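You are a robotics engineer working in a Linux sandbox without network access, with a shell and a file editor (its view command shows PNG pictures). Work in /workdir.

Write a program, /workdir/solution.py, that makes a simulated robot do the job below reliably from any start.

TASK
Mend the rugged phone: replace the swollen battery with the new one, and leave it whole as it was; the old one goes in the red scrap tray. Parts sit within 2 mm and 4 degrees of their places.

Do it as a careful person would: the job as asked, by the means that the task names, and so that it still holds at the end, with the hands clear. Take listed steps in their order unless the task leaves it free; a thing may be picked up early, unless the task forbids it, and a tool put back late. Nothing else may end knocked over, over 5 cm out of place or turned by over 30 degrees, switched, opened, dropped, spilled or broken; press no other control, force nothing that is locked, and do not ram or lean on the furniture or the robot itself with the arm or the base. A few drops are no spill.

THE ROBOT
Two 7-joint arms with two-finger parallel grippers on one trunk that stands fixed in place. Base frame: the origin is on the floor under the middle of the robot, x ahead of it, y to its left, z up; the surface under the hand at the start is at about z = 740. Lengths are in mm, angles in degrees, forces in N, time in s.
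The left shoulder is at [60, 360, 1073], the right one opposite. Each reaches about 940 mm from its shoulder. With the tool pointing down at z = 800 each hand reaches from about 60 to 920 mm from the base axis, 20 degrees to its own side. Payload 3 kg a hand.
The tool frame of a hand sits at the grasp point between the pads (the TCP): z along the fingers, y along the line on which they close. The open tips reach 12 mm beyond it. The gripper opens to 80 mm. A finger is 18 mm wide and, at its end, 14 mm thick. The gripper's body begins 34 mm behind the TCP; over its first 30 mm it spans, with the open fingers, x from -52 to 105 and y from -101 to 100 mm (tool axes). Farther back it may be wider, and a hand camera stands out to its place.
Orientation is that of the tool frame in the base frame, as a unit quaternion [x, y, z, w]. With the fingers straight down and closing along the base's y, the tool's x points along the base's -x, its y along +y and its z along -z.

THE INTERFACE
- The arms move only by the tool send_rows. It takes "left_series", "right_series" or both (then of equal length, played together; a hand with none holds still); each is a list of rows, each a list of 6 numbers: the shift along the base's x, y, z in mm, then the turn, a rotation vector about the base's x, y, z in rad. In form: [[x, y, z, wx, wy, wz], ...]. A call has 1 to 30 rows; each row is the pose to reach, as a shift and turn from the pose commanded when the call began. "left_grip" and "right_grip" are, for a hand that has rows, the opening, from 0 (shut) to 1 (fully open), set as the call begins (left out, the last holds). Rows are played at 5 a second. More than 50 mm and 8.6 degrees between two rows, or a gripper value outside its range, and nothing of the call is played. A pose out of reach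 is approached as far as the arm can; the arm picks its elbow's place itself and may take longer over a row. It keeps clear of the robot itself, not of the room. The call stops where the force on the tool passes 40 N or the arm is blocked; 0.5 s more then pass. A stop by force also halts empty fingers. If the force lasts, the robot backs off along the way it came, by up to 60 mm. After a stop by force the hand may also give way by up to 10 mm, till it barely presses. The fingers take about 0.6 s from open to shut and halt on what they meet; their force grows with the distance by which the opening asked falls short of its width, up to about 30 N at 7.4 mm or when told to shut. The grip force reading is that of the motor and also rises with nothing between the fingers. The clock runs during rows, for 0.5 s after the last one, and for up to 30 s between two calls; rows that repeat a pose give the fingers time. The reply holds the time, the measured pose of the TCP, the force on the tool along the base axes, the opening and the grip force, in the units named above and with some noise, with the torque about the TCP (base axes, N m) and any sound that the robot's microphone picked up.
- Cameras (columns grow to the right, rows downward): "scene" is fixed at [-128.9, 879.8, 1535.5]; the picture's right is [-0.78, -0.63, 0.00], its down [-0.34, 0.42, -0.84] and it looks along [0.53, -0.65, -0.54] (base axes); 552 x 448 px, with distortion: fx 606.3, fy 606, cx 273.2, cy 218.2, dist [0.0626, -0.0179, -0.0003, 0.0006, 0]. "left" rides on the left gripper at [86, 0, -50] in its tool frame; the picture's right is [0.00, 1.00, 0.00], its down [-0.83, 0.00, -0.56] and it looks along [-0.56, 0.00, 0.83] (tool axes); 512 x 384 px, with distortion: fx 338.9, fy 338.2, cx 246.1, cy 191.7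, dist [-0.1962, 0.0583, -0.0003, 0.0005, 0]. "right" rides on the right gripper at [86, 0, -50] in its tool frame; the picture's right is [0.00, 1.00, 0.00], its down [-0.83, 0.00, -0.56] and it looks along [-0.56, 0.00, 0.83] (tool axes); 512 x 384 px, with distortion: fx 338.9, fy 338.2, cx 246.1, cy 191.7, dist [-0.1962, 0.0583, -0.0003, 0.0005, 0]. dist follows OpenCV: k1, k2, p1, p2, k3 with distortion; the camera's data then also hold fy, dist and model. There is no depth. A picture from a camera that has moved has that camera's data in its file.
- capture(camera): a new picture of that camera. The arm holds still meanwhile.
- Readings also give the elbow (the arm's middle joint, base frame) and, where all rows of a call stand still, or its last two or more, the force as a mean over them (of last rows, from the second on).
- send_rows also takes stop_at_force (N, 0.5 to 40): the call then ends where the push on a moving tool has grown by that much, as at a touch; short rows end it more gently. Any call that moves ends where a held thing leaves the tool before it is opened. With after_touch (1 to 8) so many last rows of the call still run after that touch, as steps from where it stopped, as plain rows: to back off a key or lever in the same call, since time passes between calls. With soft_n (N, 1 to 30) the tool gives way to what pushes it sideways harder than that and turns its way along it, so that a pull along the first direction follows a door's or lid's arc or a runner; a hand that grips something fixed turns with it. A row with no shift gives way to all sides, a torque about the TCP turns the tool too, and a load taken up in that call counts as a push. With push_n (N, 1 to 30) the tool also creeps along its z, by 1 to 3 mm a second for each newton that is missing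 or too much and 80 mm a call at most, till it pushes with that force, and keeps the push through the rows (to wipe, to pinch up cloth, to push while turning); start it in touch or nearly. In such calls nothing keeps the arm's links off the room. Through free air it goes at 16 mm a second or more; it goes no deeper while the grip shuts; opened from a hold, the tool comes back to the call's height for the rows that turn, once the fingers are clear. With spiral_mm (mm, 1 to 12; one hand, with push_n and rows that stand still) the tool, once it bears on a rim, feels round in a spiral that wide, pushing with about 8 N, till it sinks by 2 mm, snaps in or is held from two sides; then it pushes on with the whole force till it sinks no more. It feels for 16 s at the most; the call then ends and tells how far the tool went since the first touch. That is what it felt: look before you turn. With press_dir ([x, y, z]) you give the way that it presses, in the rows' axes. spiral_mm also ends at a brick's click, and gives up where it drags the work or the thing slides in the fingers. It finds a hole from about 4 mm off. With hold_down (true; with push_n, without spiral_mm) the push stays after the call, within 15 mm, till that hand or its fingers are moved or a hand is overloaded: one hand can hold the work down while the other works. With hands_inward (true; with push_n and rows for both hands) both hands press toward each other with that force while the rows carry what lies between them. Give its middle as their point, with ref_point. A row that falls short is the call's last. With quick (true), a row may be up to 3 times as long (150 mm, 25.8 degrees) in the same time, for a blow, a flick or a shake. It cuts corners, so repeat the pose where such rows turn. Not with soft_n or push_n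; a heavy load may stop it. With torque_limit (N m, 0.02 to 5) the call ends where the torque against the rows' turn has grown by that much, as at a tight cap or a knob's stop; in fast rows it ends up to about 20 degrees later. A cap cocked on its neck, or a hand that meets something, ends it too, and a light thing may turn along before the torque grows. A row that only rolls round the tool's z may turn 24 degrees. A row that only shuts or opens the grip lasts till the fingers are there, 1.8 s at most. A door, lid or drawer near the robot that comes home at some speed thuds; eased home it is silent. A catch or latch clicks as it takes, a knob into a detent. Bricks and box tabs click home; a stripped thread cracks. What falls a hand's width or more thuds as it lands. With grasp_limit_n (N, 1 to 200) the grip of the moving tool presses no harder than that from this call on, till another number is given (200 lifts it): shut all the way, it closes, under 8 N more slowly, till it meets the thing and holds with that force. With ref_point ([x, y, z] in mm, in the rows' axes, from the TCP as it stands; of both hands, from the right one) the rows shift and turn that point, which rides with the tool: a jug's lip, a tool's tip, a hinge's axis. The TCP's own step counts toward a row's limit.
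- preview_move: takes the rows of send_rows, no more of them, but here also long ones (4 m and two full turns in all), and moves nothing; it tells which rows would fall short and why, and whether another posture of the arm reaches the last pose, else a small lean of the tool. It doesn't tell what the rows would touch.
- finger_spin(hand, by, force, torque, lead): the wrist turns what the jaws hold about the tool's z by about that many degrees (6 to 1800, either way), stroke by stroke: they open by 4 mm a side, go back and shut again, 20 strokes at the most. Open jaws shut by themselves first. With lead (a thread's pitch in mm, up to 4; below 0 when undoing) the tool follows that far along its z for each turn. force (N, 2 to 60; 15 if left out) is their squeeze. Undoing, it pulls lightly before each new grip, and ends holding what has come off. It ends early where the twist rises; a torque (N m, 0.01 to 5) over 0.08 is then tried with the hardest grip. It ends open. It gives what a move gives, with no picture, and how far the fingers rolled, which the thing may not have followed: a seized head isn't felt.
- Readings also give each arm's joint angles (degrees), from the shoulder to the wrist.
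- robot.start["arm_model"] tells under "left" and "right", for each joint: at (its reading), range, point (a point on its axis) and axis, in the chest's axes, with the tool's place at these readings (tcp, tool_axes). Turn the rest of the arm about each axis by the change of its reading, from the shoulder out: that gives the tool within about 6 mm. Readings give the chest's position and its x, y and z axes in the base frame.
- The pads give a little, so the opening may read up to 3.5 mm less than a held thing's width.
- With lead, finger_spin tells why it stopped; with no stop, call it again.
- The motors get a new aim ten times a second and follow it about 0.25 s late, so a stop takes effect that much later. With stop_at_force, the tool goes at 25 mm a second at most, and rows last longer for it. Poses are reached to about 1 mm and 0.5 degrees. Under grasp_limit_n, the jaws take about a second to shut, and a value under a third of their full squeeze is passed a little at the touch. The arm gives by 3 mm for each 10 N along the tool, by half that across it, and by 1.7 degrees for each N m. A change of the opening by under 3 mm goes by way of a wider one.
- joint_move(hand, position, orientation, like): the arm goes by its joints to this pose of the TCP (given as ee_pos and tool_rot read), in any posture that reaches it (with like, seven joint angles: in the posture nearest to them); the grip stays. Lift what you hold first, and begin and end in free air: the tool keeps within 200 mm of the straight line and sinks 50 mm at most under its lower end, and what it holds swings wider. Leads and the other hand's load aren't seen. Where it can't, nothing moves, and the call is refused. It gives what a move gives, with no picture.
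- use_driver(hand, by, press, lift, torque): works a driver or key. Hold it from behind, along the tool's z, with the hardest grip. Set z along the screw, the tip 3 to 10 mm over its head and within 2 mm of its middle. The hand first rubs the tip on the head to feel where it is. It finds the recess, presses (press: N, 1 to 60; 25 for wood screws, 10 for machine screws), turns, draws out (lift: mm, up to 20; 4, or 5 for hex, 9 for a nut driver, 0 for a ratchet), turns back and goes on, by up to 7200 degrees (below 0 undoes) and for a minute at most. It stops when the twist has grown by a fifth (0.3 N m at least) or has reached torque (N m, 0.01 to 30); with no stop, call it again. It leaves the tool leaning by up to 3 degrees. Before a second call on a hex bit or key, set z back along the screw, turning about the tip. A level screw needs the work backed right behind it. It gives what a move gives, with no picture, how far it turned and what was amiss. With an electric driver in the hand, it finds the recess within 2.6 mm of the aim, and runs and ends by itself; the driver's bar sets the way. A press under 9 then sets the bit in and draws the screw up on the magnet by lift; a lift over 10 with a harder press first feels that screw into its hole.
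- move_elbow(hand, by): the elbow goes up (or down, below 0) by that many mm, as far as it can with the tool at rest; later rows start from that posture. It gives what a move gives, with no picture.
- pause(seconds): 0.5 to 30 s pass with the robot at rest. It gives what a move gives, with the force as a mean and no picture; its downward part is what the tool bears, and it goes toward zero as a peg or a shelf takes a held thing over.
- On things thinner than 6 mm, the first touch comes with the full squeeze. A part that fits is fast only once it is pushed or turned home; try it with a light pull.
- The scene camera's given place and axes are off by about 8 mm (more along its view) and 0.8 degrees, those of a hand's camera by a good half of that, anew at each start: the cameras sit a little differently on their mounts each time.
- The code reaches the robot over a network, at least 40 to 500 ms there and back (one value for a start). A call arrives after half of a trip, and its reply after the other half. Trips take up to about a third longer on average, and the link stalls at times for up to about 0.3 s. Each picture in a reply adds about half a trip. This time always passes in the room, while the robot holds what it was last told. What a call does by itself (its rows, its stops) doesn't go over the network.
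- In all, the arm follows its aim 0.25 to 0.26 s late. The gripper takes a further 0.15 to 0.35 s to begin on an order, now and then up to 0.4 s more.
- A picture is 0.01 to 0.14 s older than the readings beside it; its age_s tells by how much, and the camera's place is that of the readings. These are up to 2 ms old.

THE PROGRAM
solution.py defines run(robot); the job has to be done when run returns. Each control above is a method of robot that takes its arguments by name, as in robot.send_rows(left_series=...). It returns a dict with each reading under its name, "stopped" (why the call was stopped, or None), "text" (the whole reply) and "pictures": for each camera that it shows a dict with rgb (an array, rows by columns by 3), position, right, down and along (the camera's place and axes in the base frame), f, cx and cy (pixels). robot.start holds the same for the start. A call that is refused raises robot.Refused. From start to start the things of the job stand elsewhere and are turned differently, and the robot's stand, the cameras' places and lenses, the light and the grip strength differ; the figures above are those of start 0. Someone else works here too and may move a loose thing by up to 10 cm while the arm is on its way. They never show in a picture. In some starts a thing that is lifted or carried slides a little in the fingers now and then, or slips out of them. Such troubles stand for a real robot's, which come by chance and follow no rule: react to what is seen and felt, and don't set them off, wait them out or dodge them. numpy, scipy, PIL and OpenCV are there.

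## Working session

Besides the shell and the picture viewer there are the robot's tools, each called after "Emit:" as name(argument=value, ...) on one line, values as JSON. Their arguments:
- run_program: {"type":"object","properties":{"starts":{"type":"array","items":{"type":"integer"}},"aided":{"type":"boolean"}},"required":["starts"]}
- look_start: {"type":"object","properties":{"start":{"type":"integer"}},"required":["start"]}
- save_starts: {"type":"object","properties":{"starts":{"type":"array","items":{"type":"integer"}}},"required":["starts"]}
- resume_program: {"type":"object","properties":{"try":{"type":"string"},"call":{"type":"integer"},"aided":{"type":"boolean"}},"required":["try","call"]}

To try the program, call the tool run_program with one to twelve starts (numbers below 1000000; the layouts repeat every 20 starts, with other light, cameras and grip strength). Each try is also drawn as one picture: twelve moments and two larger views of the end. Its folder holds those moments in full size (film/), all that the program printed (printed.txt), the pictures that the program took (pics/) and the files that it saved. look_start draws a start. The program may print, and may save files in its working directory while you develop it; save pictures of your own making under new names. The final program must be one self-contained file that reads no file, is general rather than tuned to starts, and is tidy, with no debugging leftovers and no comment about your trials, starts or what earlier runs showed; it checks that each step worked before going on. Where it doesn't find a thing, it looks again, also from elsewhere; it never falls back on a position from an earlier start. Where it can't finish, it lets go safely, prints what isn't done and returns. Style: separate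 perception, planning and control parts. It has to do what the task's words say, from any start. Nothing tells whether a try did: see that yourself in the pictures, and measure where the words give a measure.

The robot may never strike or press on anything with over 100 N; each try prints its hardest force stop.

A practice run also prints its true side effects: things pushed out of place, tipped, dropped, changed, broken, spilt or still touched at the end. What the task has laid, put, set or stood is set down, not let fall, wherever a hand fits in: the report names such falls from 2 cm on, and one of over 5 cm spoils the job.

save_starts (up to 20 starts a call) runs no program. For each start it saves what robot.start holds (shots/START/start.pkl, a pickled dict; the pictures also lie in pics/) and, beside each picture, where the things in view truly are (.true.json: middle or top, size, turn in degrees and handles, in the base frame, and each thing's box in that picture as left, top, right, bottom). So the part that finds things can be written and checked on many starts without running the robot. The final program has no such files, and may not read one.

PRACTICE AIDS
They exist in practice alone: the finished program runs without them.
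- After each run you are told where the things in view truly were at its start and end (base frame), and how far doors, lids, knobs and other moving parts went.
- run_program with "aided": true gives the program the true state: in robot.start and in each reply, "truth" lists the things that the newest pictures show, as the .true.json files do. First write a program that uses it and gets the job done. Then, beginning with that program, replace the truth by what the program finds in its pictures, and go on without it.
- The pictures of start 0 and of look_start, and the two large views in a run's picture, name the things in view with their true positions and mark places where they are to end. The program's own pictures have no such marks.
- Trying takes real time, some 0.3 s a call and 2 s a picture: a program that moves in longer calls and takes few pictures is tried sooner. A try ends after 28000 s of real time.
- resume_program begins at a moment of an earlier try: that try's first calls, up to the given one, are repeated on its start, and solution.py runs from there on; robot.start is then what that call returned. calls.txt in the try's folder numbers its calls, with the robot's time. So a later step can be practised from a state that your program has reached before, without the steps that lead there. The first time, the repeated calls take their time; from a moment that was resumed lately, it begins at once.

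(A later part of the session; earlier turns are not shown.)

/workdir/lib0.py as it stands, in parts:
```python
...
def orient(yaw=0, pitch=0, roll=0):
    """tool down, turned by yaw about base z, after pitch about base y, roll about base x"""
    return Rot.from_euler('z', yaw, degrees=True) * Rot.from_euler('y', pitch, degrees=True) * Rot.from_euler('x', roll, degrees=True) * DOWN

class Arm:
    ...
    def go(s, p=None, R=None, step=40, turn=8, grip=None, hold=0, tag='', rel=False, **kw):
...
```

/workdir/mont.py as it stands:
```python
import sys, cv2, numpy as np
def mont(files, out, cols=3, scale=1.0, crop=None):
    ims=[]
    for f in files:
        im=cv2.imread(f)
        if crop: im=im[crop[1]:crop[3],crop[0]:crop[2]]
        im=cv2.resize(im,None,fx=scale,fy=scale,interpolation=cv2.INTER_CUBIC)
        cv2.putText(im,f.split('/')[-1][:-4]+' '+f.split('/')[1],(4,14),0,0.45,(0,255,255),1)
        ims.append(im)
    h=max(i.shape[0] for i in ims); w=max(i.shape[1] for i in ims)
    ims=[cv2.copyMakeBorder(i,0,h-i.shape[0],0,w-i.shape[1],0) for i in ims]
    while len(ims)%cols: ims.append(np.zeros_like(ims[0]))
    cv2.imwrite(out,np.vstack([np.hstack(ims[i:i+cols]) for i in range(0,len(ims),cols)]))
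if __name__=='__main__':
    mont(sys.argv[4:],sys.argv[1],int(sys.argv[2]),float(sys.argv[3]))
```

```bash
cd /workdir; grep -v "^      {'name': '\(new\|inner\|phone back\|scrap\|rugged\)" runs/009_start0/printed.txt | sed "s/, 'right_mean force[^']*'//; s/'size': [^]]*\], //; s/cmd=[^]]*\] //" | cut -c1-230; cat runs/009_start0/calls.txt | wc -l;  python mont.py my/m.png 5 0.8 $(ls runs/009_start0/pics/*.png | grep -v 000_)
```

```text
               t=175.7 pos=[402.8, 195.5, 829.7] rpy=[0.2, -0.1, -0.2] F=[0.1, -0.2, 0.5] T=[0.01, 0.02, 0.01] w=49.5 gf=0.2 stop=False []
               t=177.1 pos=[401.6, 194.6, 780.0] rpy=[0.2, -0.1, -0.2] F=[0.8, 0.0, -0.1] T=[-0.03, 0.02, -0.02] w=49.5 gf=0.1 stop=False []
settle         t=178.4 pos=[403.7, 194.8, 770.5] rpy=[0.2, -0.1, -0.2] F=[0.1, 0.2, 0.1] T=[-0.01, -0.01, 0.0] w=49.5 gf=0.0 stop=False ['left_mean force: [0.13, 0.49, -0.16]']
settle         t=179.8 pos=[403.6, 194.9, 770.5] rpy=[0.2, -0.1, -0.2] F=[-0.2, -0.3, 0.0] T=[0.0, 0.0, 0.0] w=49.5 gf=0.0 stop=False ['left_mean force: [-0.01, 0.19, 0.07]']
settle         t=181.2 pos=[403.6, 194.9, 770.5] rpy=[0.2, -0.1, -0.2] F=[1.1, 1.0, -0.8] T=[-0.01, -0.01, -0.02] w=49.5 gf=0.0 stop=False ['left_mean force: [0.07, -0.36, -0.21]']
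shut           t=183.3 pos=[402.9, 195.2, 770.7] rpy=[0.3, -0.1, -0.2] F=[-0.3, 0.2, -0.6] T=[0.01, 0.02, 0.01] w=35.5 gf=30.3 stop=False ['left_mean force: [-0.03, 0.27, -0.02]']
               t=184.9 pos=[402.7, 195.6, 820.9] rpy=[0.2, -0.1, -0.2] F=[0.5, 0.5, -1.0] T=[-0.03, 0.02, 0.01] w=35.5 gf=29.7 stop=False []
               t=186.7 pos=[467.1, 75.7, 815.3] rpy=[0.2, -0.1, -0.2] F=[-0.3, 0.7, -1.2] T=[-0.04, 0.01, -0.02] w=35.5 gf=30.2 stop=False []
      {'name': 'swollen battery', 'centre': [413.0, 27.0, 760.0], 'yaw': 86.0, 'tilt': 158, 'foot_top_z': [749.0, 771.0]}
      {'name': 'red scrap tray', 'centre': [401.0, -52.0, 760.0], 'yaw': -89.0, 'tilt': 0, 'foot_top_z': [749.0, 771.0]}
settle         t=188.4 pos=[466.5, 75.9, 789.9] rpy=[0.3, 0.1, -0.2] F=[0.8, 0.6, 0.6] T=[-0.03, -0.03, 0.01] w=35.5 gf=29.7 stop=False ['left_mean force: [0.55, 0.05, -0.82]']
settle         t=189.8 pos=[467.3, 75.0, 789.6] rpy=[0.3, 0.1, -0.2] F=[-0.2, -0.6, -0.2] T=[-0.01, 0.01, -0.01] w=35.5 gf=29.4 stop=False ['left_mean force: [-0.06, -0.05, -0.75]']
settle         t=191.2 pos=[467.3, 75.0, 789.6] rpy=[0.3, 0.1, -0.2] F=[1.0, -0.5, -0.5] T=[0.01, -0.02, 0.0] w=35.5 gf=30.3 stop=False ['left_mean force: [-0.22, -0.25, -0.68]']
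down           t=195.3 pos=[467.0, 74.7, 777.7] rpy=[0.3, 0.0, -0.3] F=[0.3, 0.1, 0.2] T=[0.01, -0.01, -0.02] w=35.5 gf=30.0 stop=True ['stopped in row 15 (left hand): the force on the tool changed by as much as was asked; the com
press          t=197.0 pos=[467.2, 74.8, 777.6] rpy=[0.3, -0.1, -0.2] F=[0.2, -1.0, 2.6] T=[-0.02, -0.07, 0.0] w=35.5 gf=29.6 stop=False ['left_mean force: [-0.3, 0.41, 2.46]']
press          t=198.4 pos=[467.1, 74.9, 777.6] rpy=[0.3, -0.1, -0.2] F=[0.5, -0.7, 5.1] T=[-0.03, -0.05, 0.02] w=35.5 gf=30.2 stop=False ['left_mean force: [0.35, -0.81, 4.95]']
      {'name': 'swollen battery', 'centre': [413.0, 27.0, 760.0], 'yaw': 86.0, 'tilt': 158, 'foot_top_z': [749.0, 771.0]}
      {'name': 'red scrap tray', 'centre': [401.0, -52.0, 760.0], 'yaw': -89.0, 'tilt': 0, 'foot_top_z': [749.0, 771.0]}
               t=201.2 pos=[466.9, 75.0, 777.7] rpy=[0.3, 0.0, -0.2] F=[-0.2, -0.3, 0.4] T=[0.04, -0.01, -0.02] w=50.3 gf=0.0 stop=False ['left_mean force: [0.06, 0.04, 0.22]']
               t=202.7 pos=[467.0, 74.5, 858.9] rpy=[0.3, 0.0, -0.2] F=[-0.5, -0.3, 0.5] T=[0.03, -0.04, 0.05] w=50.3 gf=0.0 stop=False []
      {'name': 'swollen battery', 'centre': [413.0, 27.0, 760.0], 'yaw': 86.0, 'tilt': 158, 'foot_top_z': [749.0, 771.0]}
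      {'name': 'red scrap tray', 'centre': [401.0, -52.0, 760.0], 'yaw': -89.0, 'tilt': 0, 'foot_top_z': [749.0, 771.0]}
               t=204.8 pos=[542.0, -40.3, 829.4] rpy=[0.1, 0.2, -0.1] F=[-1.0, 1.0, -0.5] T=[0.02, 0.02, 0.01] w=60.2 gf=0.1 stop=False []
               t=206.2 pos=[542.2, -39.8, 771.8] rpy=[0.0, 0.2, 0.0] F=[-1.3, -0.1, 0.0] T=[-0.04, -0.01, -0.01] w=60.2 gf=0.0 stop=False []
settle         t=207.5 pos=[542.1, -40.1, 762.4] rpy=[0.0, 0.1, 0.0] F=[-0.6, 0.6, 0.3] T=[0.02, -0.01, 0.04] w=60.2 gf=0.0 stop=False ['left_mean force: [0.11, 0.22, -0.2]']
shut           t=209.7 pos=[541.9, -40.3, 762.4] rpy=[-0.1, 0.1, -0.0] F=[-1.1, -0.4, -1.0] T=[-0.02, -0.01, 0.03] w=45.3 gf=29.9 stop=False ['left_mean force: [0.01, 0.05, -0.17]']
               t=211.2 pos=[541.7, -39.1, 813.2] rpy=[-0.1, 0.1, -0.0] F=[-0.5, -0.7, -1.1] T=[0.02, 0.01, -0.02] w=45.3 gf=29.8 stop=False []
               t=212.9 pos=[466.7, 75.6, 815.3] rpy=[-0.1, 0.1, -0.0] F=[0.1, -0.2, -0.6] T=[0.0, -0.03, 0.03] w=45.3 gf=29.4 stop=False []
      {'name': 'swollen battery', 'centre': [413.0, 27.0, 760.0], 'yaw': 86.0, 'tilt': 158, 'foot_top_z': [749.0, 771.0]}
      {'name': 'red scrap tray', 'centre': [401.0, -52.0, 760.0], 'yaw': -89.0, 'tilt': 0, 'foot_top_z': [749.0, 771.0]}
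settle         t=214.7 pos=[467.5, 75.2, 789.0] rpy=[-0.1, 0.1, -0.0] F=[-0.3, 0.2, -0.6] T=[-0.01, 0.0, -0.02] w=45.3 gf=30.4 stop=False ['left_mean force: [0.54, -0.05, -0.42]']
settle         t=216.0 pos=[467.4, 75.0, 790.0] rpy=[-0.1, 0.1, -0.0] F=[-0.5, -0.7, -0.3] T=[0.04, -0.03, -0.06] w=45.3 gf=29.9 stop=False ['left_mean force: [0.4, 0.3, -0.37]']
settle         t=217.4 pos=[466.8, 76.1, 790.1] rpy=[-0.1, 0.1, -0.0] F=[0.0, -0.9, 0.5] T=[0.04, -0.01, 0.0] w=45.3 gf=29.4 stop=False ['left_mean force: [-0.13, 0.32, 0.1]']
down           t=220.9 pos=[466.9, 75.6, 781.3] rpy=[-0.1, 0.1, -0.0] F=[-0.9, -1.1, -0.4] T=[0.01, -0.02, -0.02] w=45.3 gf=30.0 stop=True ['stopped in row 12 (left hand): the force on the tool changed by as much as was asked; the
press          t=222.6 pos=[466.8, 76.0, 780.5] rpy=[-0.1, 0.1, -0.0] F=[0.1, -0.3, -0.7] T=[0.0, -0.04, 0.0] w=45.3 gf=29.8 stop=False ['left_mean force: [0.57, -0.32, 0.0]']
press          t=223.9 pos=[466.9, 76.1, 779.5] rpy=[-0.1, 0.1, -0.0] F=[0.2, -0.4, -1.3] T=[0.05, -0.03, -0.02] w=45.3 gf=30.0 stop=False ['left_mean force: [0.14, -0.02, -0.21]']
press          t=225.3 pos=[466.9, 76.0, 778.6] rpy=[-0.1, 0.1, -0.0] F=[-1.5, -0.5, -0.4] T=[-0.02, 0.01, 0.01] w=45.3 gf=29.8 stop=False ['left_mean force: [-0.13, 0.15, 0.94]']
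press          t=226.7 pos=[467.0, 75.9, 778.6] rpy=[-0.1, 0.1, -0.0] F=[0.1, -1.0, 1.8] T=[0.04, -0.01, 0.01] w=45.3 gf=30.5 stop=False ['left_mean force: [-0.3, 0.11, 2.73]']
press          t=228.0 pos=[467.2, 75.8, 778.5] rpy=[-0.1, 0.1, -0.0] F=[-0.5, -0.5, 4.8] T=[0.06, 0.01, -0.04] w=45.3 gf=30.0 stop=False ['left_mean force: [-0.45, 0.46, 5.54]']
press          t=229.4 pos=[467.8, 75.5, 778.5] rpy=[-0.1, 0.0, 0.0] F=[-1.0, 0.9, 8.0] T=[0.04, 0.03, -0.02] w=45.3 gf=29.4 stop=False ['left_mean force: [-0.8, 0.69, 7.51]']
press          t=230.8 pos=[467.8, 75.4, 778.4] rpy=[-0.2, 0.0, 0.0] F=[-1.4, 0.1, 10.4] T=[0.02, 0.05, -0.01] w=45.3 gf=30.1 stop=False ['left_mean force: [-0.65, -0.35, 9.75]']
press          t=232.1 pos=[467.3, 75.5, 777.2] rpy=[-0.1, 0.1, -0.0] F=[-1.4, -0.2, 11.3] T=[0.11, 0.08, 0.05] w=45.3 gf=29.9 stop=False ['left_mean force: [-1.48, 0.49, 10.45]', 'heard: snap']
      {'name': 'swollen battery', 'centre': [413.0, 26.0, 760.0], 'yaw': 86.0, 'tilt': 158, 'foot_top_z': [749.0, 771.0]}
      {'name': 'red scrap tray', 'centre': [401.0, -52.0, 760.0], 'yaw': -89.0, 'tilt': 0, 'foot_top_z': [749.0, 771.0]}
               t=235.1 pos=[467.2, 75.6, 777.2] rpy=[0.0, 0.1, 0.0] F=[-0.5, -0.6, -0.4] T=[-0.01, -0.01, -0.01] w=60.4 gf=0.1 stop=False ['left_mean force: [-0.08, 0.0, 0.04]']
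               t=236.7 pos=[465.9, 76.0, 856.0] rpy=[0.0, 0.1, 0.0] F=[-0.6, 0.5, -0.5] T=[0.02, 0.05, -0.02] w=60.4 gf=0.1 stop=False []
      {'name': 'swollen battery', 'centre': [413.0, 26.0, 760.0], 'yaw': 86.0, 'tilt': 158, 'foot_top_z': [749.0, 771.0]}
      {'name': 'red scrap tray', 'centre': [401.0, -52.0, 760.0], 'yaw': -89.0, 'tilt': 0, 'foot_top_z': [749.0, 771.0]}
               t=238.8 pos=[541.8, 199.8, 830.9] rpy=[-0.1, 0.2, -0.0] F=[-1.0, -0.4, 1.0] T=[0.03, 0.02, 0.0] w=72.5 gf=0.1 stop=False []
               t=240.2 pos=[538.9, 199.1, 772.0] rpy=[-0.0, 0.1, -0.1] F=[-0.1, -0.4, -0.1] T=[0.0, 0.01, -0.01] w=72.5 gf=0.1 stop=False []
settle         t=241.6 pos=[540.3, 200.5, 762.0] rpy=[0.0, 0.1, 0.0] F=[-1.4, 0.4, 0.1] T=[0.02, -0.02, -0.02] w=72.5 gf=0.0 stop=False ['left_mean force: [0.19, -0.22, -0.6]']
settle         t=242.9 pos=[540.2, 200.5, 763.2] rpy=[0.0, 0.1, 0.0] F=[0.2, -0.6, -1.2] T=[-0.02, -0.03, -0.01] w=72.5 gf=0.0 stop=False ['left_mean force: [-0.35, -0.08, -0.31]']
settle         t=244.3 pos=[539.5, 199.2, 762.0] rpy=[0.0, 0.1, 0.0] F=[0.1, -0.1, 0.1] T=[-0.02, 0.03, 0.01] w=72.5 gf=0.0 stop=False ['left_mean force: [-0.12, 0.19, 0.05]']
shut           t=246.5 pos=[539.8, 198.9, 762.1] rpy=[0.2, 0.1, 0.0] F=[-0.5, -0.2, 0.8] T=[0.0, 0.04, -0.01] w=57.2 gf=29.8 stop=False ['left_mean force: [-0.01, 0.1, 0.13]']
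               t=248.1 pos=[538.6, 199.0, 812.3] rpy=[0.2, 0.2, 0.0] F=[-0.1, -0.8, -0.8] T=[0.0, 0.0, 0.03] w=57.2 gf=29.3 stop=False []
               t=249.8 pos=[467.2, 76.1, 816.0] rpy=[0.1, 0.1, 0.0] F=[-0.2, -0.1, -1.3] T=[-0.01, 0.0, -0.01] w=57.2 gf=30.2 stop=False []
      {'name': 'swollen battery', 'centre': [413.0, 26.0, 760.0], 'yaw': 86.0, 'tilt': 158, 'foot_top_z': [749.0, 771.0]}
      {'name': 'red scrap tray', 'centre': [401.0, -52.0, 760.0], 'yaw': -89.0, 'tilt': 0, 'foot_top_z': [749.0, 771.0]}
settle         t=251.5 pos=[467.0, 74.7, 790.1] rpy=[0.2, 0.1, 0.0] F=[-1.6, -1.2, -1.1] T=[-0.01, 0.0, 0.02] w=57.2 gf=29.7 stop=False ['left_mean force: [0.13, -0.15, 0.14]']
settle         t=252.9 pos=[467.6, 75.4, 790.3] rpy=[0.2, 0.1, -0.1] F=[-1.2, -0.5, 0.9] T=[0.01, 0.02, -0.03] w=57.2 gf=30.3 stop=False ['left_mean force: [-0.76, -0.01, -0.22]']
settle         t=254.2 pos=[467.2, 76.2, 789.1] rpy=[0.2, 0.1, 0.0] F=[-0.3, 0.4, 0.4] T=[0.0, 0.02, -0.02] w=57.2 gf=29.5 stop=False ['left_mean force: [-0.04, -0.02, 0.25]']
down           t=258.2 pos=[467.2, 75.6, 777.1] rpy=[0.1, 0.3, 0.0] F=[-0.5, -0.1, 0.3] T=[-0.07, 0.15, -0.02] w=57.2 gf=29.8 stop=True ['heard: snap', 'stopped in row 14 (left hand): the force on the tool changed by as much as wa
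press          t=260.0 pos=[467.1, 75.7, 777.1] rpy=[-0.0, 0.3, -0.1] F=[-0.6, -2.9, 2.1] T=[-0.04, 0.2, 0.01] w=57.2 gf=29.5 stop=False ['left_mean force: [0.15, -3.05, 2.11]']
press          t=261.4 pos=[467.2, 75.6, 776.9] rpy=[-0.0, 0.2, -0.1] F=[0.1, 0.9, 6.1] T=[0.03, 0.31, -0.04] w=57.2 gf=30.2 stop=False ['left_mean force: [-0.63, 0.99, 5.48]']
press          t=262.7 pos=[467.2, 75.6, 776.9] rpy=[-0.0, 0.1, -0.1] F=[0.2, 0.5, 7.3] T=[0.02, 0.33, -0.04] w=57.2 gf=30.1 stop=False ['left_mean force: [0.21, 0.19, 7.69]']
press          t=264.1 pos=[467.1, 75.5, 776.9] rpy=[-0.0, 0.1, -0.1] F=[-0.6, 0.6, 9.9] T=[0.03, 0.32, 0.03] w=57.2 gf=30.0 stop=False ['left_mean force: [-0.28, 0.56, 10.35]']
press          t=265.5 pos=[467.2, 75.5, 776.9] rpy=[0.0, 0.0, -0.1] F=[-0.9, 1.2, 13.4] T=[0.03, 0.27, 0.02] w=57.2 gf=29.9 stop=False ['left_mean force: [-0.94, 1.37, 12.37]']
press          t=266.8 pos=[467.3, 75.4, 776.9] rpy=[0.0, 0.0, -0.1] F=[-2.9, -0.1, 15.2] T=[0.07, 0.27, 0.04] w=57.2 gf=29.8 stop=False ['left_mean force: [-3.39, 0.83, 15.09]']
press          t=268.2 pos=[467.4, 75.4, 776.8] rpy=[0.0, -0.1, -0.1] F=[-1.7, 2.0, 17.3] T=[0.05, 0.22, 0.02] w=57.2 gf=30.1 stop=False ['left_mean force: [-2.73, 2.27, 17.8]']
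press          t=269.6 pos=[467.5, 75.2, 776.8] rpy=[0.0, -0.2, -0.1] F=[-2.7, 3.9, 20.1] T=[0.06, 0.25, 0.01] w=57.2 gf=29.7 stop=False ['left_mean force: [-2.95, 3.15, 20.37]']
      {'name': 'swollen battery', 'centre': [413.0, 26.0, 760.0], 'yaw': 86.0, 'tilt': 158, 'foot_top_z': [749.0, 771.0]}
      {'name': 'red scrap tray', 'centre': [402.0, -52.0, 760.0], 'yaw': -89.0, 'tilt': 0, 'foot_top_z': [749.0, 771.0]}
               t=272.4 pos=[467.4, 74.9, 776.9] rpy=[0.0, -0.2, -0.1] F=[-0.3, -0.6, -0.2] T=[0.01, -0.01, 0.02] w=72.4 gf=0.1 stop=False ['left_mean force: [-0.13, 0.15, 0.14]']
               t=273.8 pos=[466.6, 76.5, 851.2] rpy=[0.0, -0.2, -0.1] F=[0.3, -0.3, -0.9] T=[-0.02, -0.02, -0.02] w=72.4 gf=0.1 stop=False []
      {'name': 'swollen battery', 'centre': [413.0, 26.0, 760.0], 'yaw': 86.0, 'tilt': 158, 'foot_top_z': [749.0, 771.0]}
      {'name': 'red scrap tray', 'centre': [402.0, -52.0, 760.0], 'yaw': -89.0, 'tilt': 0, 'foot_top_z': [749.0, 771.0]}
183
```

View /workdir/my/m.png

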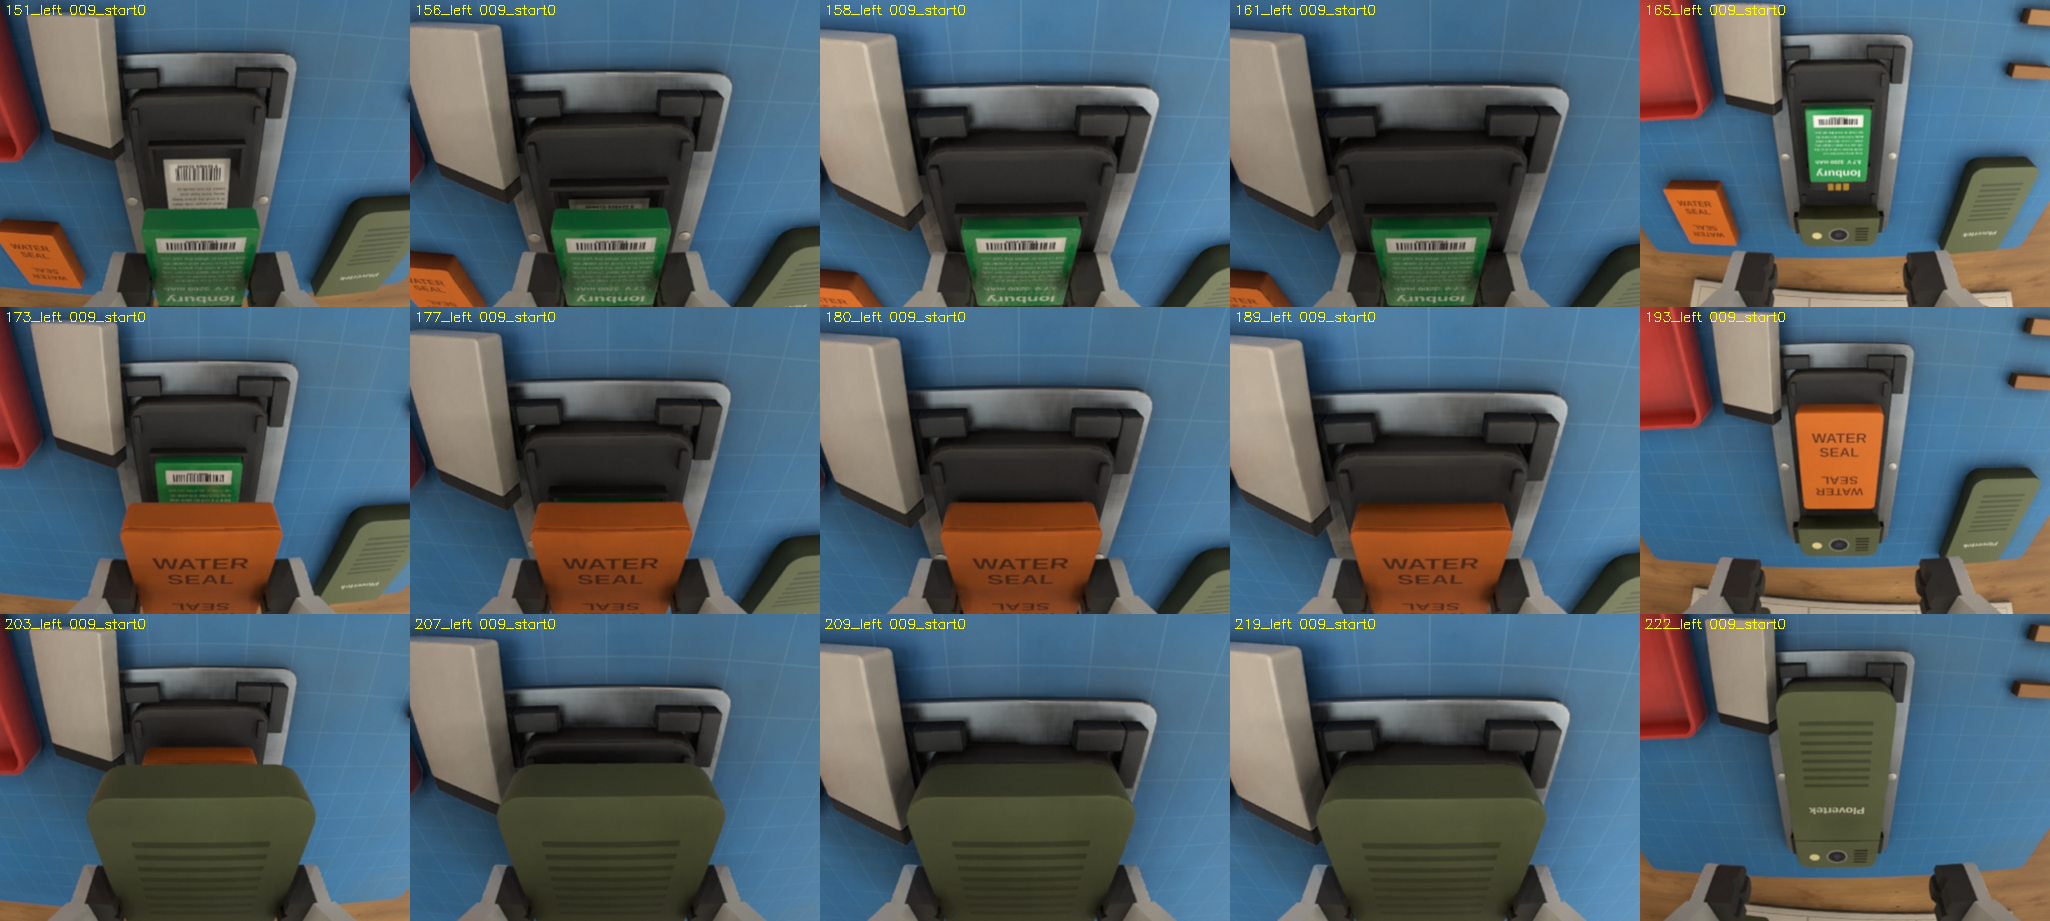

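```bash
cd /workdir; ls runs/009_start0/film; sed -n 88,112p runs/009_start0/calls.txt | tr '\n' ';'; echo; sed -n 88,112p runs/008_start0/calls.txt | tr '\n' ';'
```

```text
00_115s.png
01_121s.png
02_135s.png
03_143s.png
04_159s.png
05_168s.png
06_189s.png
07_199s.png
08_221s.png
09_235s.png
10_261s.png
11_274s.png
88 141.2 s send_rows;89 142.5 s send_rows;90 143.8 s send_rows;91 145.1 s send_rows;92 147.9 s send_rows;93 150.3 s send_rows;94 150.4 s capture;95 152.2 s send_rows;96 153.4 s send_rows;97 156.2 s send_rows;98 156.4 s capture;99 158.7 s send_rows;100 160.0 s send_rows;101 160.2 s capture;102 162.2 s send_rows;103 162.5 s capture;104 164.5 s send_rows;105 164.8 s capture;106 168.2 s send_rows;107 168.5 s capture;108 170.3 s send_rows;109 170.6 s capture;110 173.9 s send_rows;111 175.7 s send_rows;112 177.1 s send_rows;
88 141.4 s send_rows;89 142.7 s send_rows;90 144.1 s send_rows;91 145.4 s send_rows;92 148.2 s send_rows;93 150.6 s send_rows;94 150.8 s capture;95 152.7 s send_rows;96 153.9 s send_rows;97 155.1 s send_rows;98 155.4 s capture;99 157.4 s send_rows;100 158.8 s send_rows;101 159.0 s capture;102 161.1 s send_rows;103 161.3 s capture;104 163.4 s send_rows;105 163.7 s capture;106 167.1 s send_rows;107 167.4 s capture;108 169.5 s send_rows;109 169.7 s capture;110 173.1 s send_rows;
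```

View /workdir/runs/009_start0/film.png

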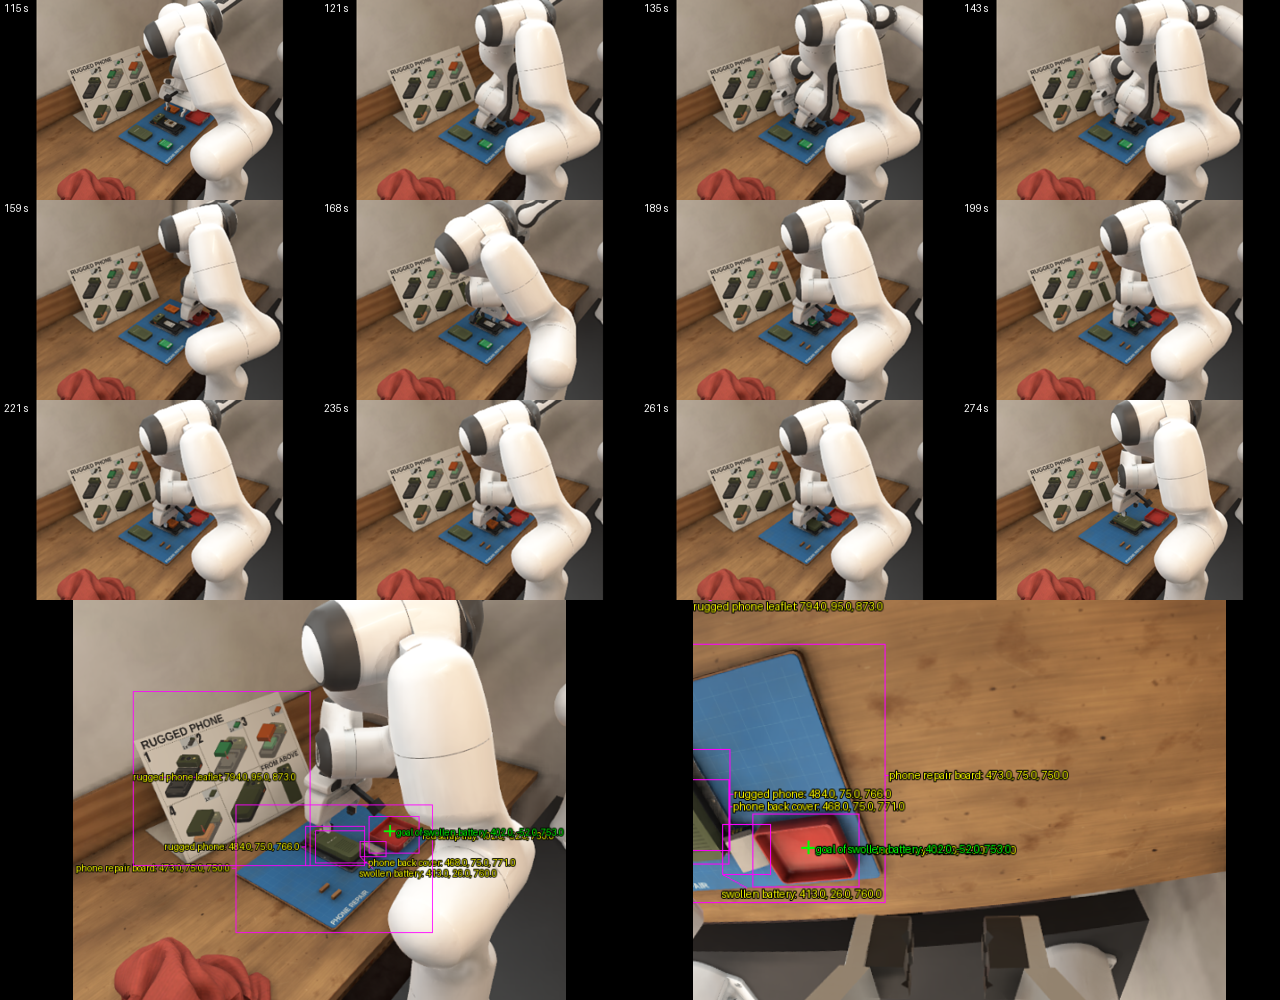

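```bash
cd /workdir; cat > geo0.py <<'EOF'
import numpy as np, cv2, json, glob
from scipy.spatial.transform import Rotation as Rot
from scipy.optimize import least_squares
class Pic:
    def __init__(s, f):
        s.f=f; s.rgb=cv2.imread(f)[:,:,::-1].copy(); j=json.load(open(f[:-4]+'.json'))
        s.j=j; s.pos=np.array(j['position']); A=np.array([j['right'],j['down'],j['along']]).T
        u,_,vt=np.linalg.svd(A); s.A=u@vt
    def pose(s,m):
        return s.pos+s.A@m[:3], s.A@Rot.from_rotvec(m[3:]).as_matrix()
    def proj(s,P,m):
        c,A=s.pose(m); q=(np.asarray(P,float)-c)@A; x=q[...,0]/q[...,2]; y=q[...,1]/q[...,2]
        k1,k2,p1,p2,k3=s.j['dist']; r=x*x+y*y; d=1+k1*r+k2*r*r
        return np.stack([s.j['f']*(x*d+2*p1*x*y+p2*(r+2*x*x))+s.j['cx'], s.j['fy']*(y*d+p1*(r+2*y*y)+2*p2*x*y)+s.j['cy']],-1)
    def ortho(s,m,x0,x1,y0,y1,z,res=0.2):
        X,Y=np.meshgrid(np.arange(x0,x1,res),np.arange(y1,y0,-res))
        uv=s.proj(np.stack([X,Y,np.full_like(X,z)],-1),m).astype(np.float32)
        return cv2.remap(s.rgb,uv[...,0],uv[...,1],cv2.INTER_CUBIC)
EOF
cat > ba0.py <<'EOF'
from geo0 import *
files=[f'runs/003_start0/pics/{n:03d}_left.png' for n in (20,22,25,27,30,33,35,38,40,42,45)]
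pics=[Pic(f) for f in files]
m=np.zeros(6)
# planar matching on the phone's top, by ECC against a reference ortho
def bright(p,m,P,r):
    o=p.ortho(m,P[0]-r,P[0]+r,P[1]-r,P[1]+r,P[2],0.1).astype(float)
    g=cv2.GaussianBlur(o[...,0]+o[...,1],(0,0),2)
    t=(np.median(g)+np.percentile(g,99))/2
    n,lab,st,cen=cv2.connectedComponentsWithStats((g>t).astype(np.uint8))
    k=1+np.argmax(st[1:,4]); c=cen[k]
    return np.array([P[0]-r+c[0]*0.1,P[1]+r-c[1]*0.1,P[2]]), 2*np.sqrt(st[k,4]/np.pi)*0.1
F=np.array([537,59,778.])
use=[0,1,2,3,4,5,6,7]
for it in range(4):
    obs=[]
    for i in use:
        P,d=bright(pics[i],m,F,10 if it==0 else 7); obs.append(pics[i].proj(P,m)); print(i,P.round(2),round(d,2))
    def res(v):
        return np.concatenate([(pics[i].proj([v[6],v[7],778],v[:6])-o) for i,o in zip(use,obs)]+[v[:3]/40,v[3:6]/0.08])
    r=least_squares(res,np.r_[m,F[:2]]); m=r.x[:6]; F[:2]=r.x[6:]
    print(m[:3],np.degrees(m[3:]),F,np.round(r.fun,2))
np.save('my/m0.npy',m)
EOF
python ba0.py | tail -22
```

```text
[-0.99720336 -6.49817201 -1.28800092] [-0.53557891  0.06855366  0.22422486] [537.83171216  58.64285123 778.        ] [-0.07 -0.11 -0.13 -0.04  0.12 -0.1  -0.08 -0.15  0.03  0.05  0.02  0.03
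 -0.13 -0.02  0.25  0.34 -0.02 -0.16 -0.03 -0.12  0.01  0.05]
0 [537.97  58.73 778.  ] 7.04
1 [537.86  58.72 778.  ] 7.21
2 [537.93  58.57 778.  ] 7.26
3 [537.81  58.73 778.  ] 7.32
4 [537.84  58.61 778.  ] 7.34
5 [537.81  58.67 778.  ] 7.29
6 [537.91  58.63 778.  ] 7.31
7 [537.49  58.48 778.  ] 7.1
[-1.00005665 -6.48889681 -1.2372219 ] [-0.53324927  0.0696074   0.22768379] [537.81466995  58.64469147 778.        ] [-0.07 -0.1  -0.13 -0.04  0.11 -0.11 -0.08 -0.15  0.03  0.05  0.03  0.04
 -0.13 -0.01  0.25  0.34 -0.03 -0.16 -0.03 -0.12  0.02  0.05]
0 [537.95  58.73 778.  ] 7.04
1 [537.84  58.72 778.  ] 7.21
2 [537.91  58.57 778.  ] 7.25
3 [537.79  58.73 778.  ] 7.31
4 [537.82  58.61 778.  ] 7.34
5 [537.8   58.67 778.  ] 7.29
6 [537.9   58.63 778.  ] 7.31
7 [537.47  58.48 778.  ] 7.09
[-1.00120798 -6.48988953 -1.2428207 ] [-0.53358001  0.06964724  0.22839447] [537.81666022  58.64249611 778.        ] [-0.07 -0.11 -0.13 -0.04  0.11 -0.11 -0.08 -0.15  0.03  0.05  0.03  0.04
 -0.13 -0.01  0.25  0.34 -0.03 -0.16 -0.03 -0.12  0.02  0.05]
```

```bash
cd /workdir; cat > ort0.py <<'EOF'
from geo0 import *
m=np.load('my/m0.npy')
def sheet(f,cx,cy,z,hx=80,hy=45,res=0.16,gamma=0.7):
    p=Pic(f); o=p.ortho(m,cx-hx,cx+hx,cy-hy,cy+hy,z,res)
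    o=(255*(o/255.)**gamma).astype(np.uint8)
    for x in range(-hx,hx+1,5):
        u=int(round((x+hx)/res)); cv2.line(o,(u,0),(u,12 if x%10==0 else 6),(255,255,0),1)
        if x%10==0: cv2.putText(o,str(x),(u-10,24),0,0.4,(255,255,0),1)
        for y in range(-40,41,10):
            if x%10==0: cv2.circle(o,(u,int(round((hy-y)/res))),1,(255,0,255),-1)
    for y in range(-hy,hy+1,5):
        v=int(round((hy-y)/res)); cv2.line(o,(0,v),(12 if y%10==0 else 6,v),(255,255,0),1)
        if y%10==0: cv2.putText(o,str(y),(14,v+4),0,0.4,(255,255,0),1)
    return o
a=[sheet('runs/003_start0/pics/022_left.png',483,75,778), sheet('runs/006_start0/pics/039_left.png',467,75,776),
   sheet('runs/007_start0/pics/092_left.png',467,75.5,773), sheet('runs/008_start0/pics/138_left.png',467,75.5,764),
   sheet('runs/003_start0/pics/042_left.png',403,195,766), sheet('runs/008_start0/pics/131_left.png',467,75.5,768)]
cv2.imwrite('my/m.png',np.vstack([np.hstack(a[i:i+2]) for i in (0,2,4)])[:,:,::-1])
EOF
python ort0.py
```

```text
(no output)
```

View /workdir/my/m.png

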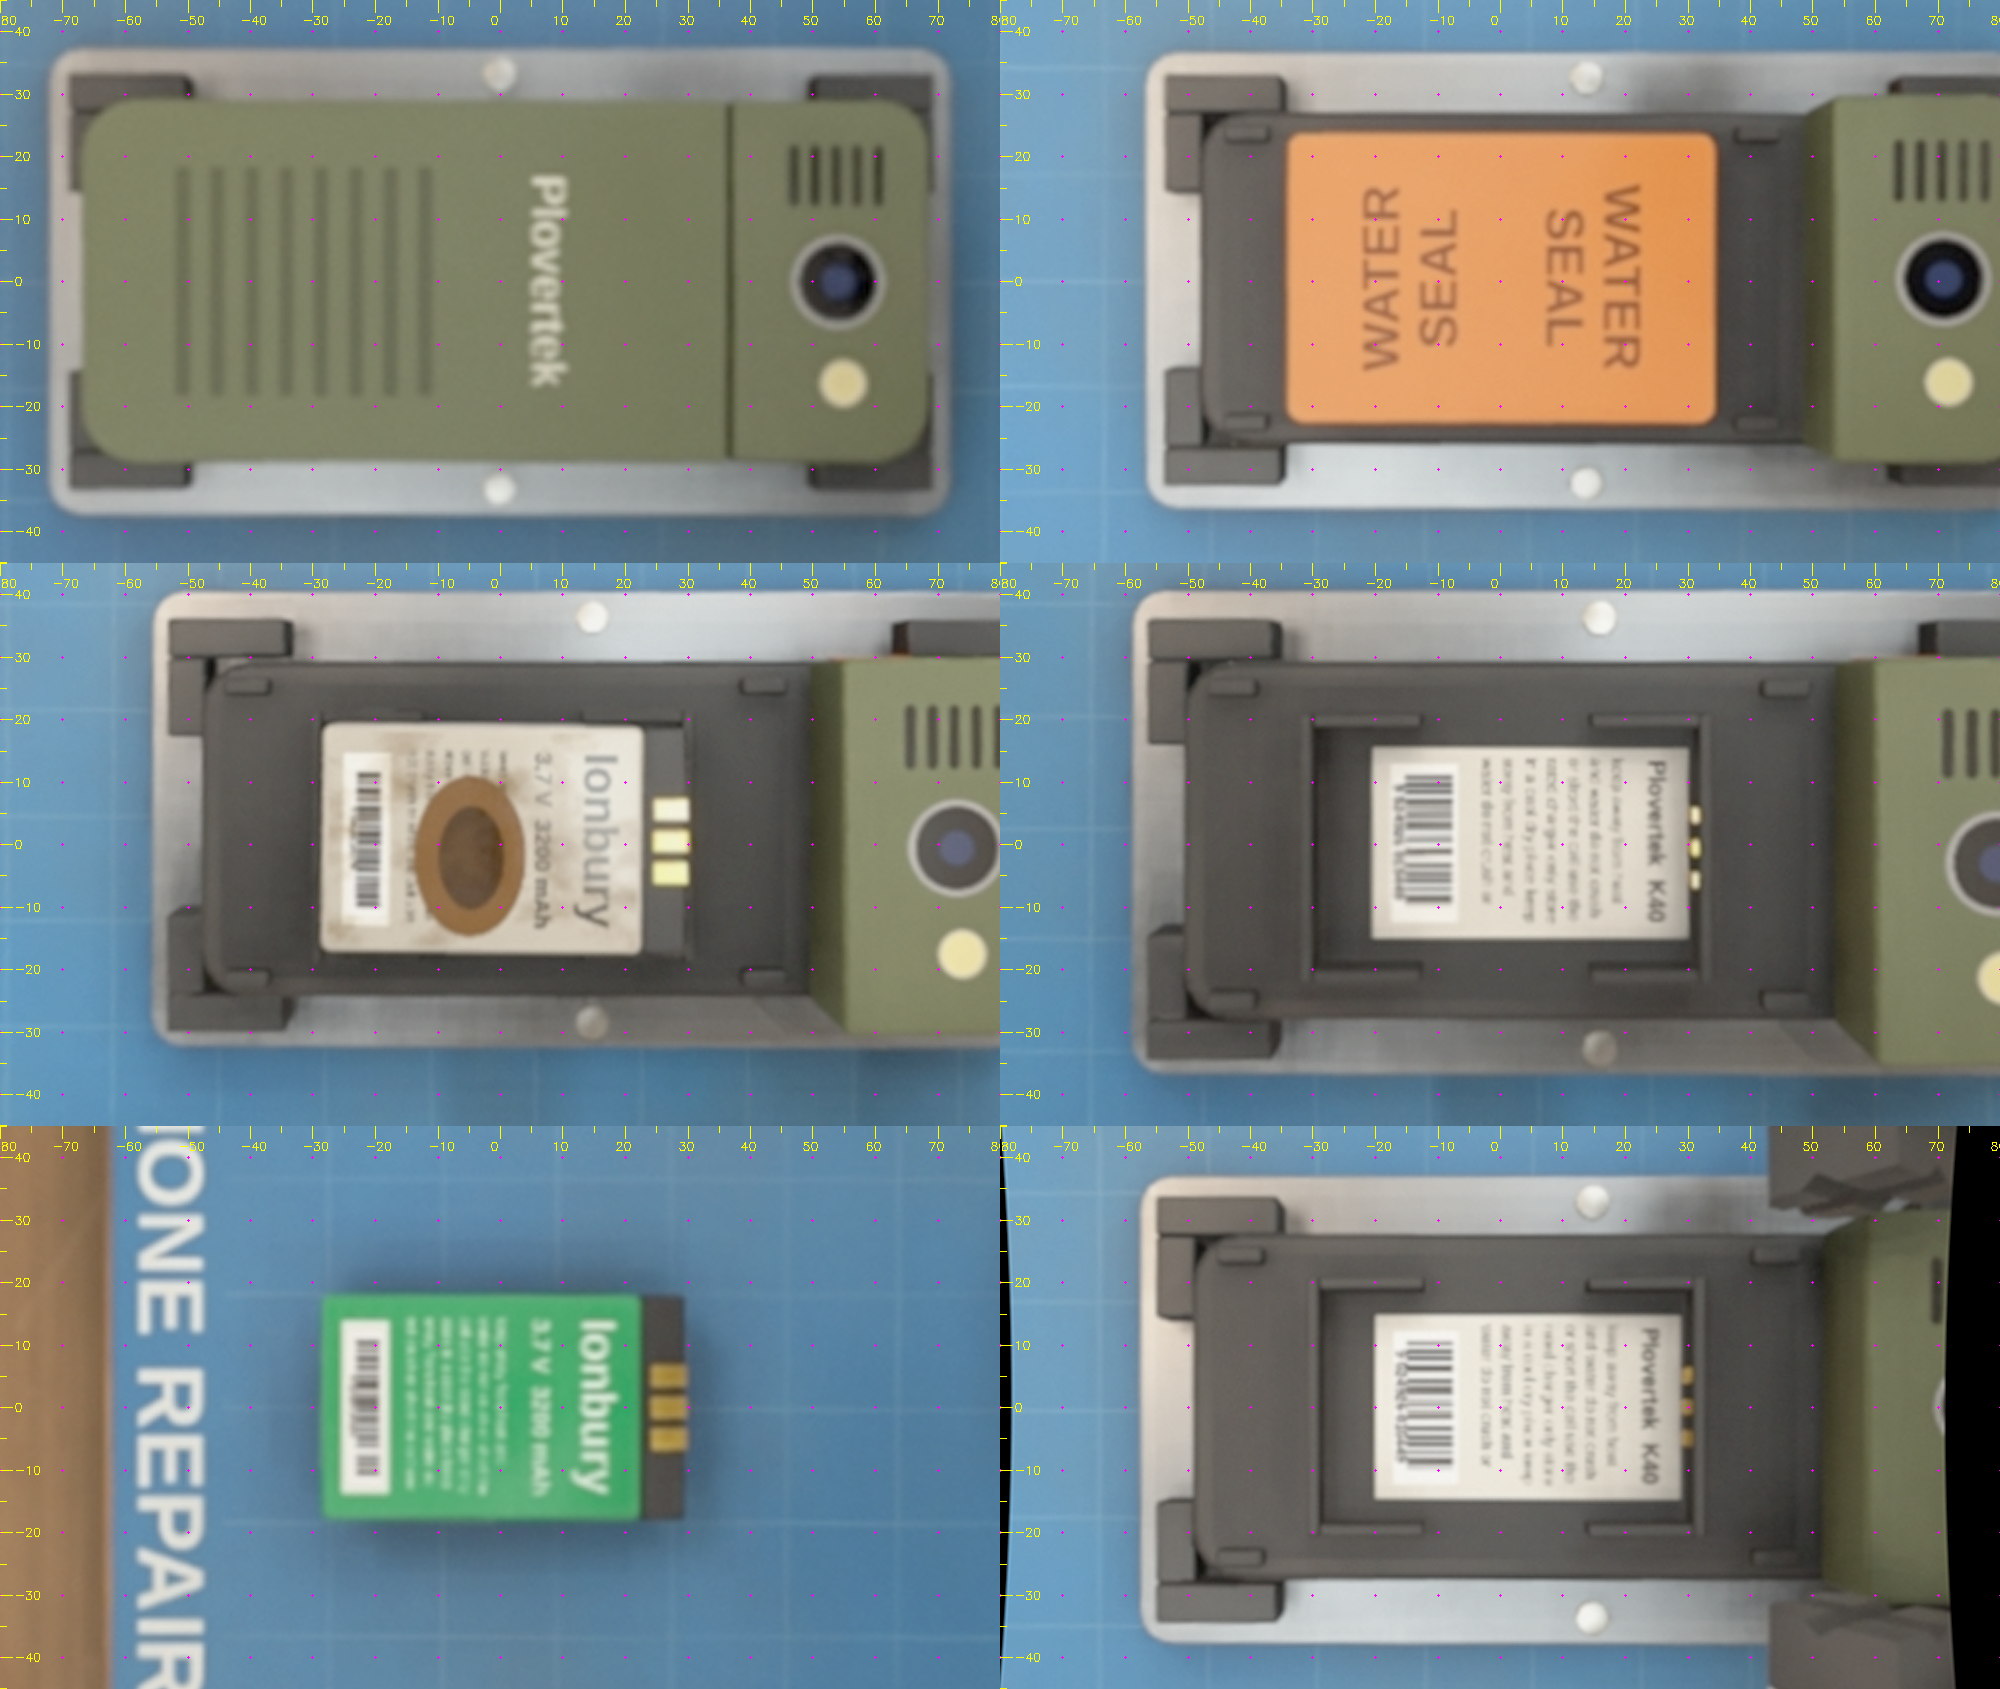

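```bash
cd /workdir; cat > wall.py <<'EOF'
from geo0 import *
ims=[]
for s,bx,by in ((12,473,125),(4,473,-25),(17,473,25),(6,573,75)):
    p=Pic(f'shots/{s}/pics/000_scene.png')
    o=p.ortho(np.zeros(6),bx-400,bx+600,by-800,by+600,740,2.0)
    for x in range(-400,601,100):
        for y in range(-800,601,100):
            cv2.circle(o,((x+400)//2,(600-y)//2),3 if x==0 and y==0 else 1,(255,0,255),-1)
    for y in range(-700,601,100): cv2.putText(o,str(y),(0,(600-y)//2+4),0,0.4,(255,255,0),1)
    for x in range(-300,601,100): cv2.putText(o,str(x),((x+400)//2-10,12),0,0.4,(255,255,0),1)
    ims.append(o)
cv2.imwrite('my/m.png',np.hstack(ims)[:,:,::-1])
for s in range(20):
    T={}
    for c in ['scene','left','right']:
        for t in json.load(open(f'shots/{s}/pics/000_{c}.true.json'))['things']: T[t['name']]=t
    if 'rugged phone leaflet' not in T: continue
    l=T['rugged phone leaflet']; ph=np.array(T['rugged phone']['centre'][:2]); a=np.radians(l['yaw']+90)
    n=np.array([np.cos(a),np.sin(a)]); t=np.array([-n[1],n[0]]); f=np.array(l['centre'][:2])-n*96.5
    print(s,[(f+k*t-ph).round(0).tolist() for k in (-210,0,210)])
EOF
python wall.py
cat > exp8.py <<'EOF'
def run(robot):
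    L = Arm(robot, 'left'); Rr = Arm(robot, 'right')
    Rr.go([400,-380,1080])
    rng=np.random.default_rng(0)
    def send(rows):
        L.last=robot.send_rows(left_series=[[float(v) for v in r]+[0,0,0] for r in rows])
        return L.pos
    for mode in ('plain','dither','dither2','descend'):
        errs=[]
        for k in range(5):
            tgt=np.array([467,75,860.])+rng.uniform(-1,1,3)*[40,80,5]
            L.go(tgt+[0,0,12 if mode=='descend' else 0],orient(),hold=1)
            e=[]
            for j in range(4):
                d=tgt-L.pos
                if mode=='plain': rows=[d]*3
                if mode=='dither': rows=[d+np.array([1,1,0.])*a for a in (2,2,-1.5,-1.5,1,1,-0.5,-0.5,0,0)]
                if mode=='dither2': rows=[d+np.array([1,1,0.])*a for a in (2.5,-2,1.5,-1,0.6,-0.3,0,0)]
                if mode=='descend':
                    d[2]=-3; rows=[d*[1,1,0.33],d*[1,1,0.66],d,d]
                p=send(rows); e.append((p-tgt)[:3].round(1).tolist())
            print('RES',mode,e)
EOF
cat lib0.py exp8.py > solution.py
```

```text
0 [[190.0, -177.0], [215.0, 32.0], [241.0, 240.0]]
1 [[169.0, -210.0], [194.0, -1.0], [220.0, 207.0]]
2 [[170.0, -112.0], [167.0, 98.0], [163.0, 308.0]]
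3 [[178.0, -116.0], [167.0, 94.0], [156.0, 304.0]]
4 [[211.0, -237.0], [233.0, -28.0], [255.0, 181.0]]
5 [[177.0, -84.0], [202.0, 125.0], [228.0, 333.0]]
6 [[237.0, -236.0], [226.0, -26.0], [215.0, 184.0]]
7 [[249.0, -111.0], [202.0, 93.0], [155.0, 298.0]]
8 [[154.0, -141.0], [179.0, 68.0], [205.0, 276.0]]
9 [[204.0, -155.0], [219.0, 55.0], [233.0, 264.0]]
11 [[204.0, -133.0], [190.0, 76.0], [175.0, 286.0]]
12 [[208.0, -61.0], [194.0, 148.0], [179.0, 358.0]]
13 [[244.0, -126.0], [197.0, 78.0], [150.0, 283.0]]
14 [[245.0, -136.0], [212.0, 72.0], [179.0, 279.0]]
15 [[222.0, -270.0], [215.0, -60.0], [207.0, 150.0]]
17 [[158.0, -89.0], [169.0, 121.0], [180.0, 331.0]]
18 [[189.0, -91.0], [193.0, 119.0], [196.0, 329.0]]
19 [[170.0, -172.0], [199.0, 36.0], [229.0, 244.0]]
```

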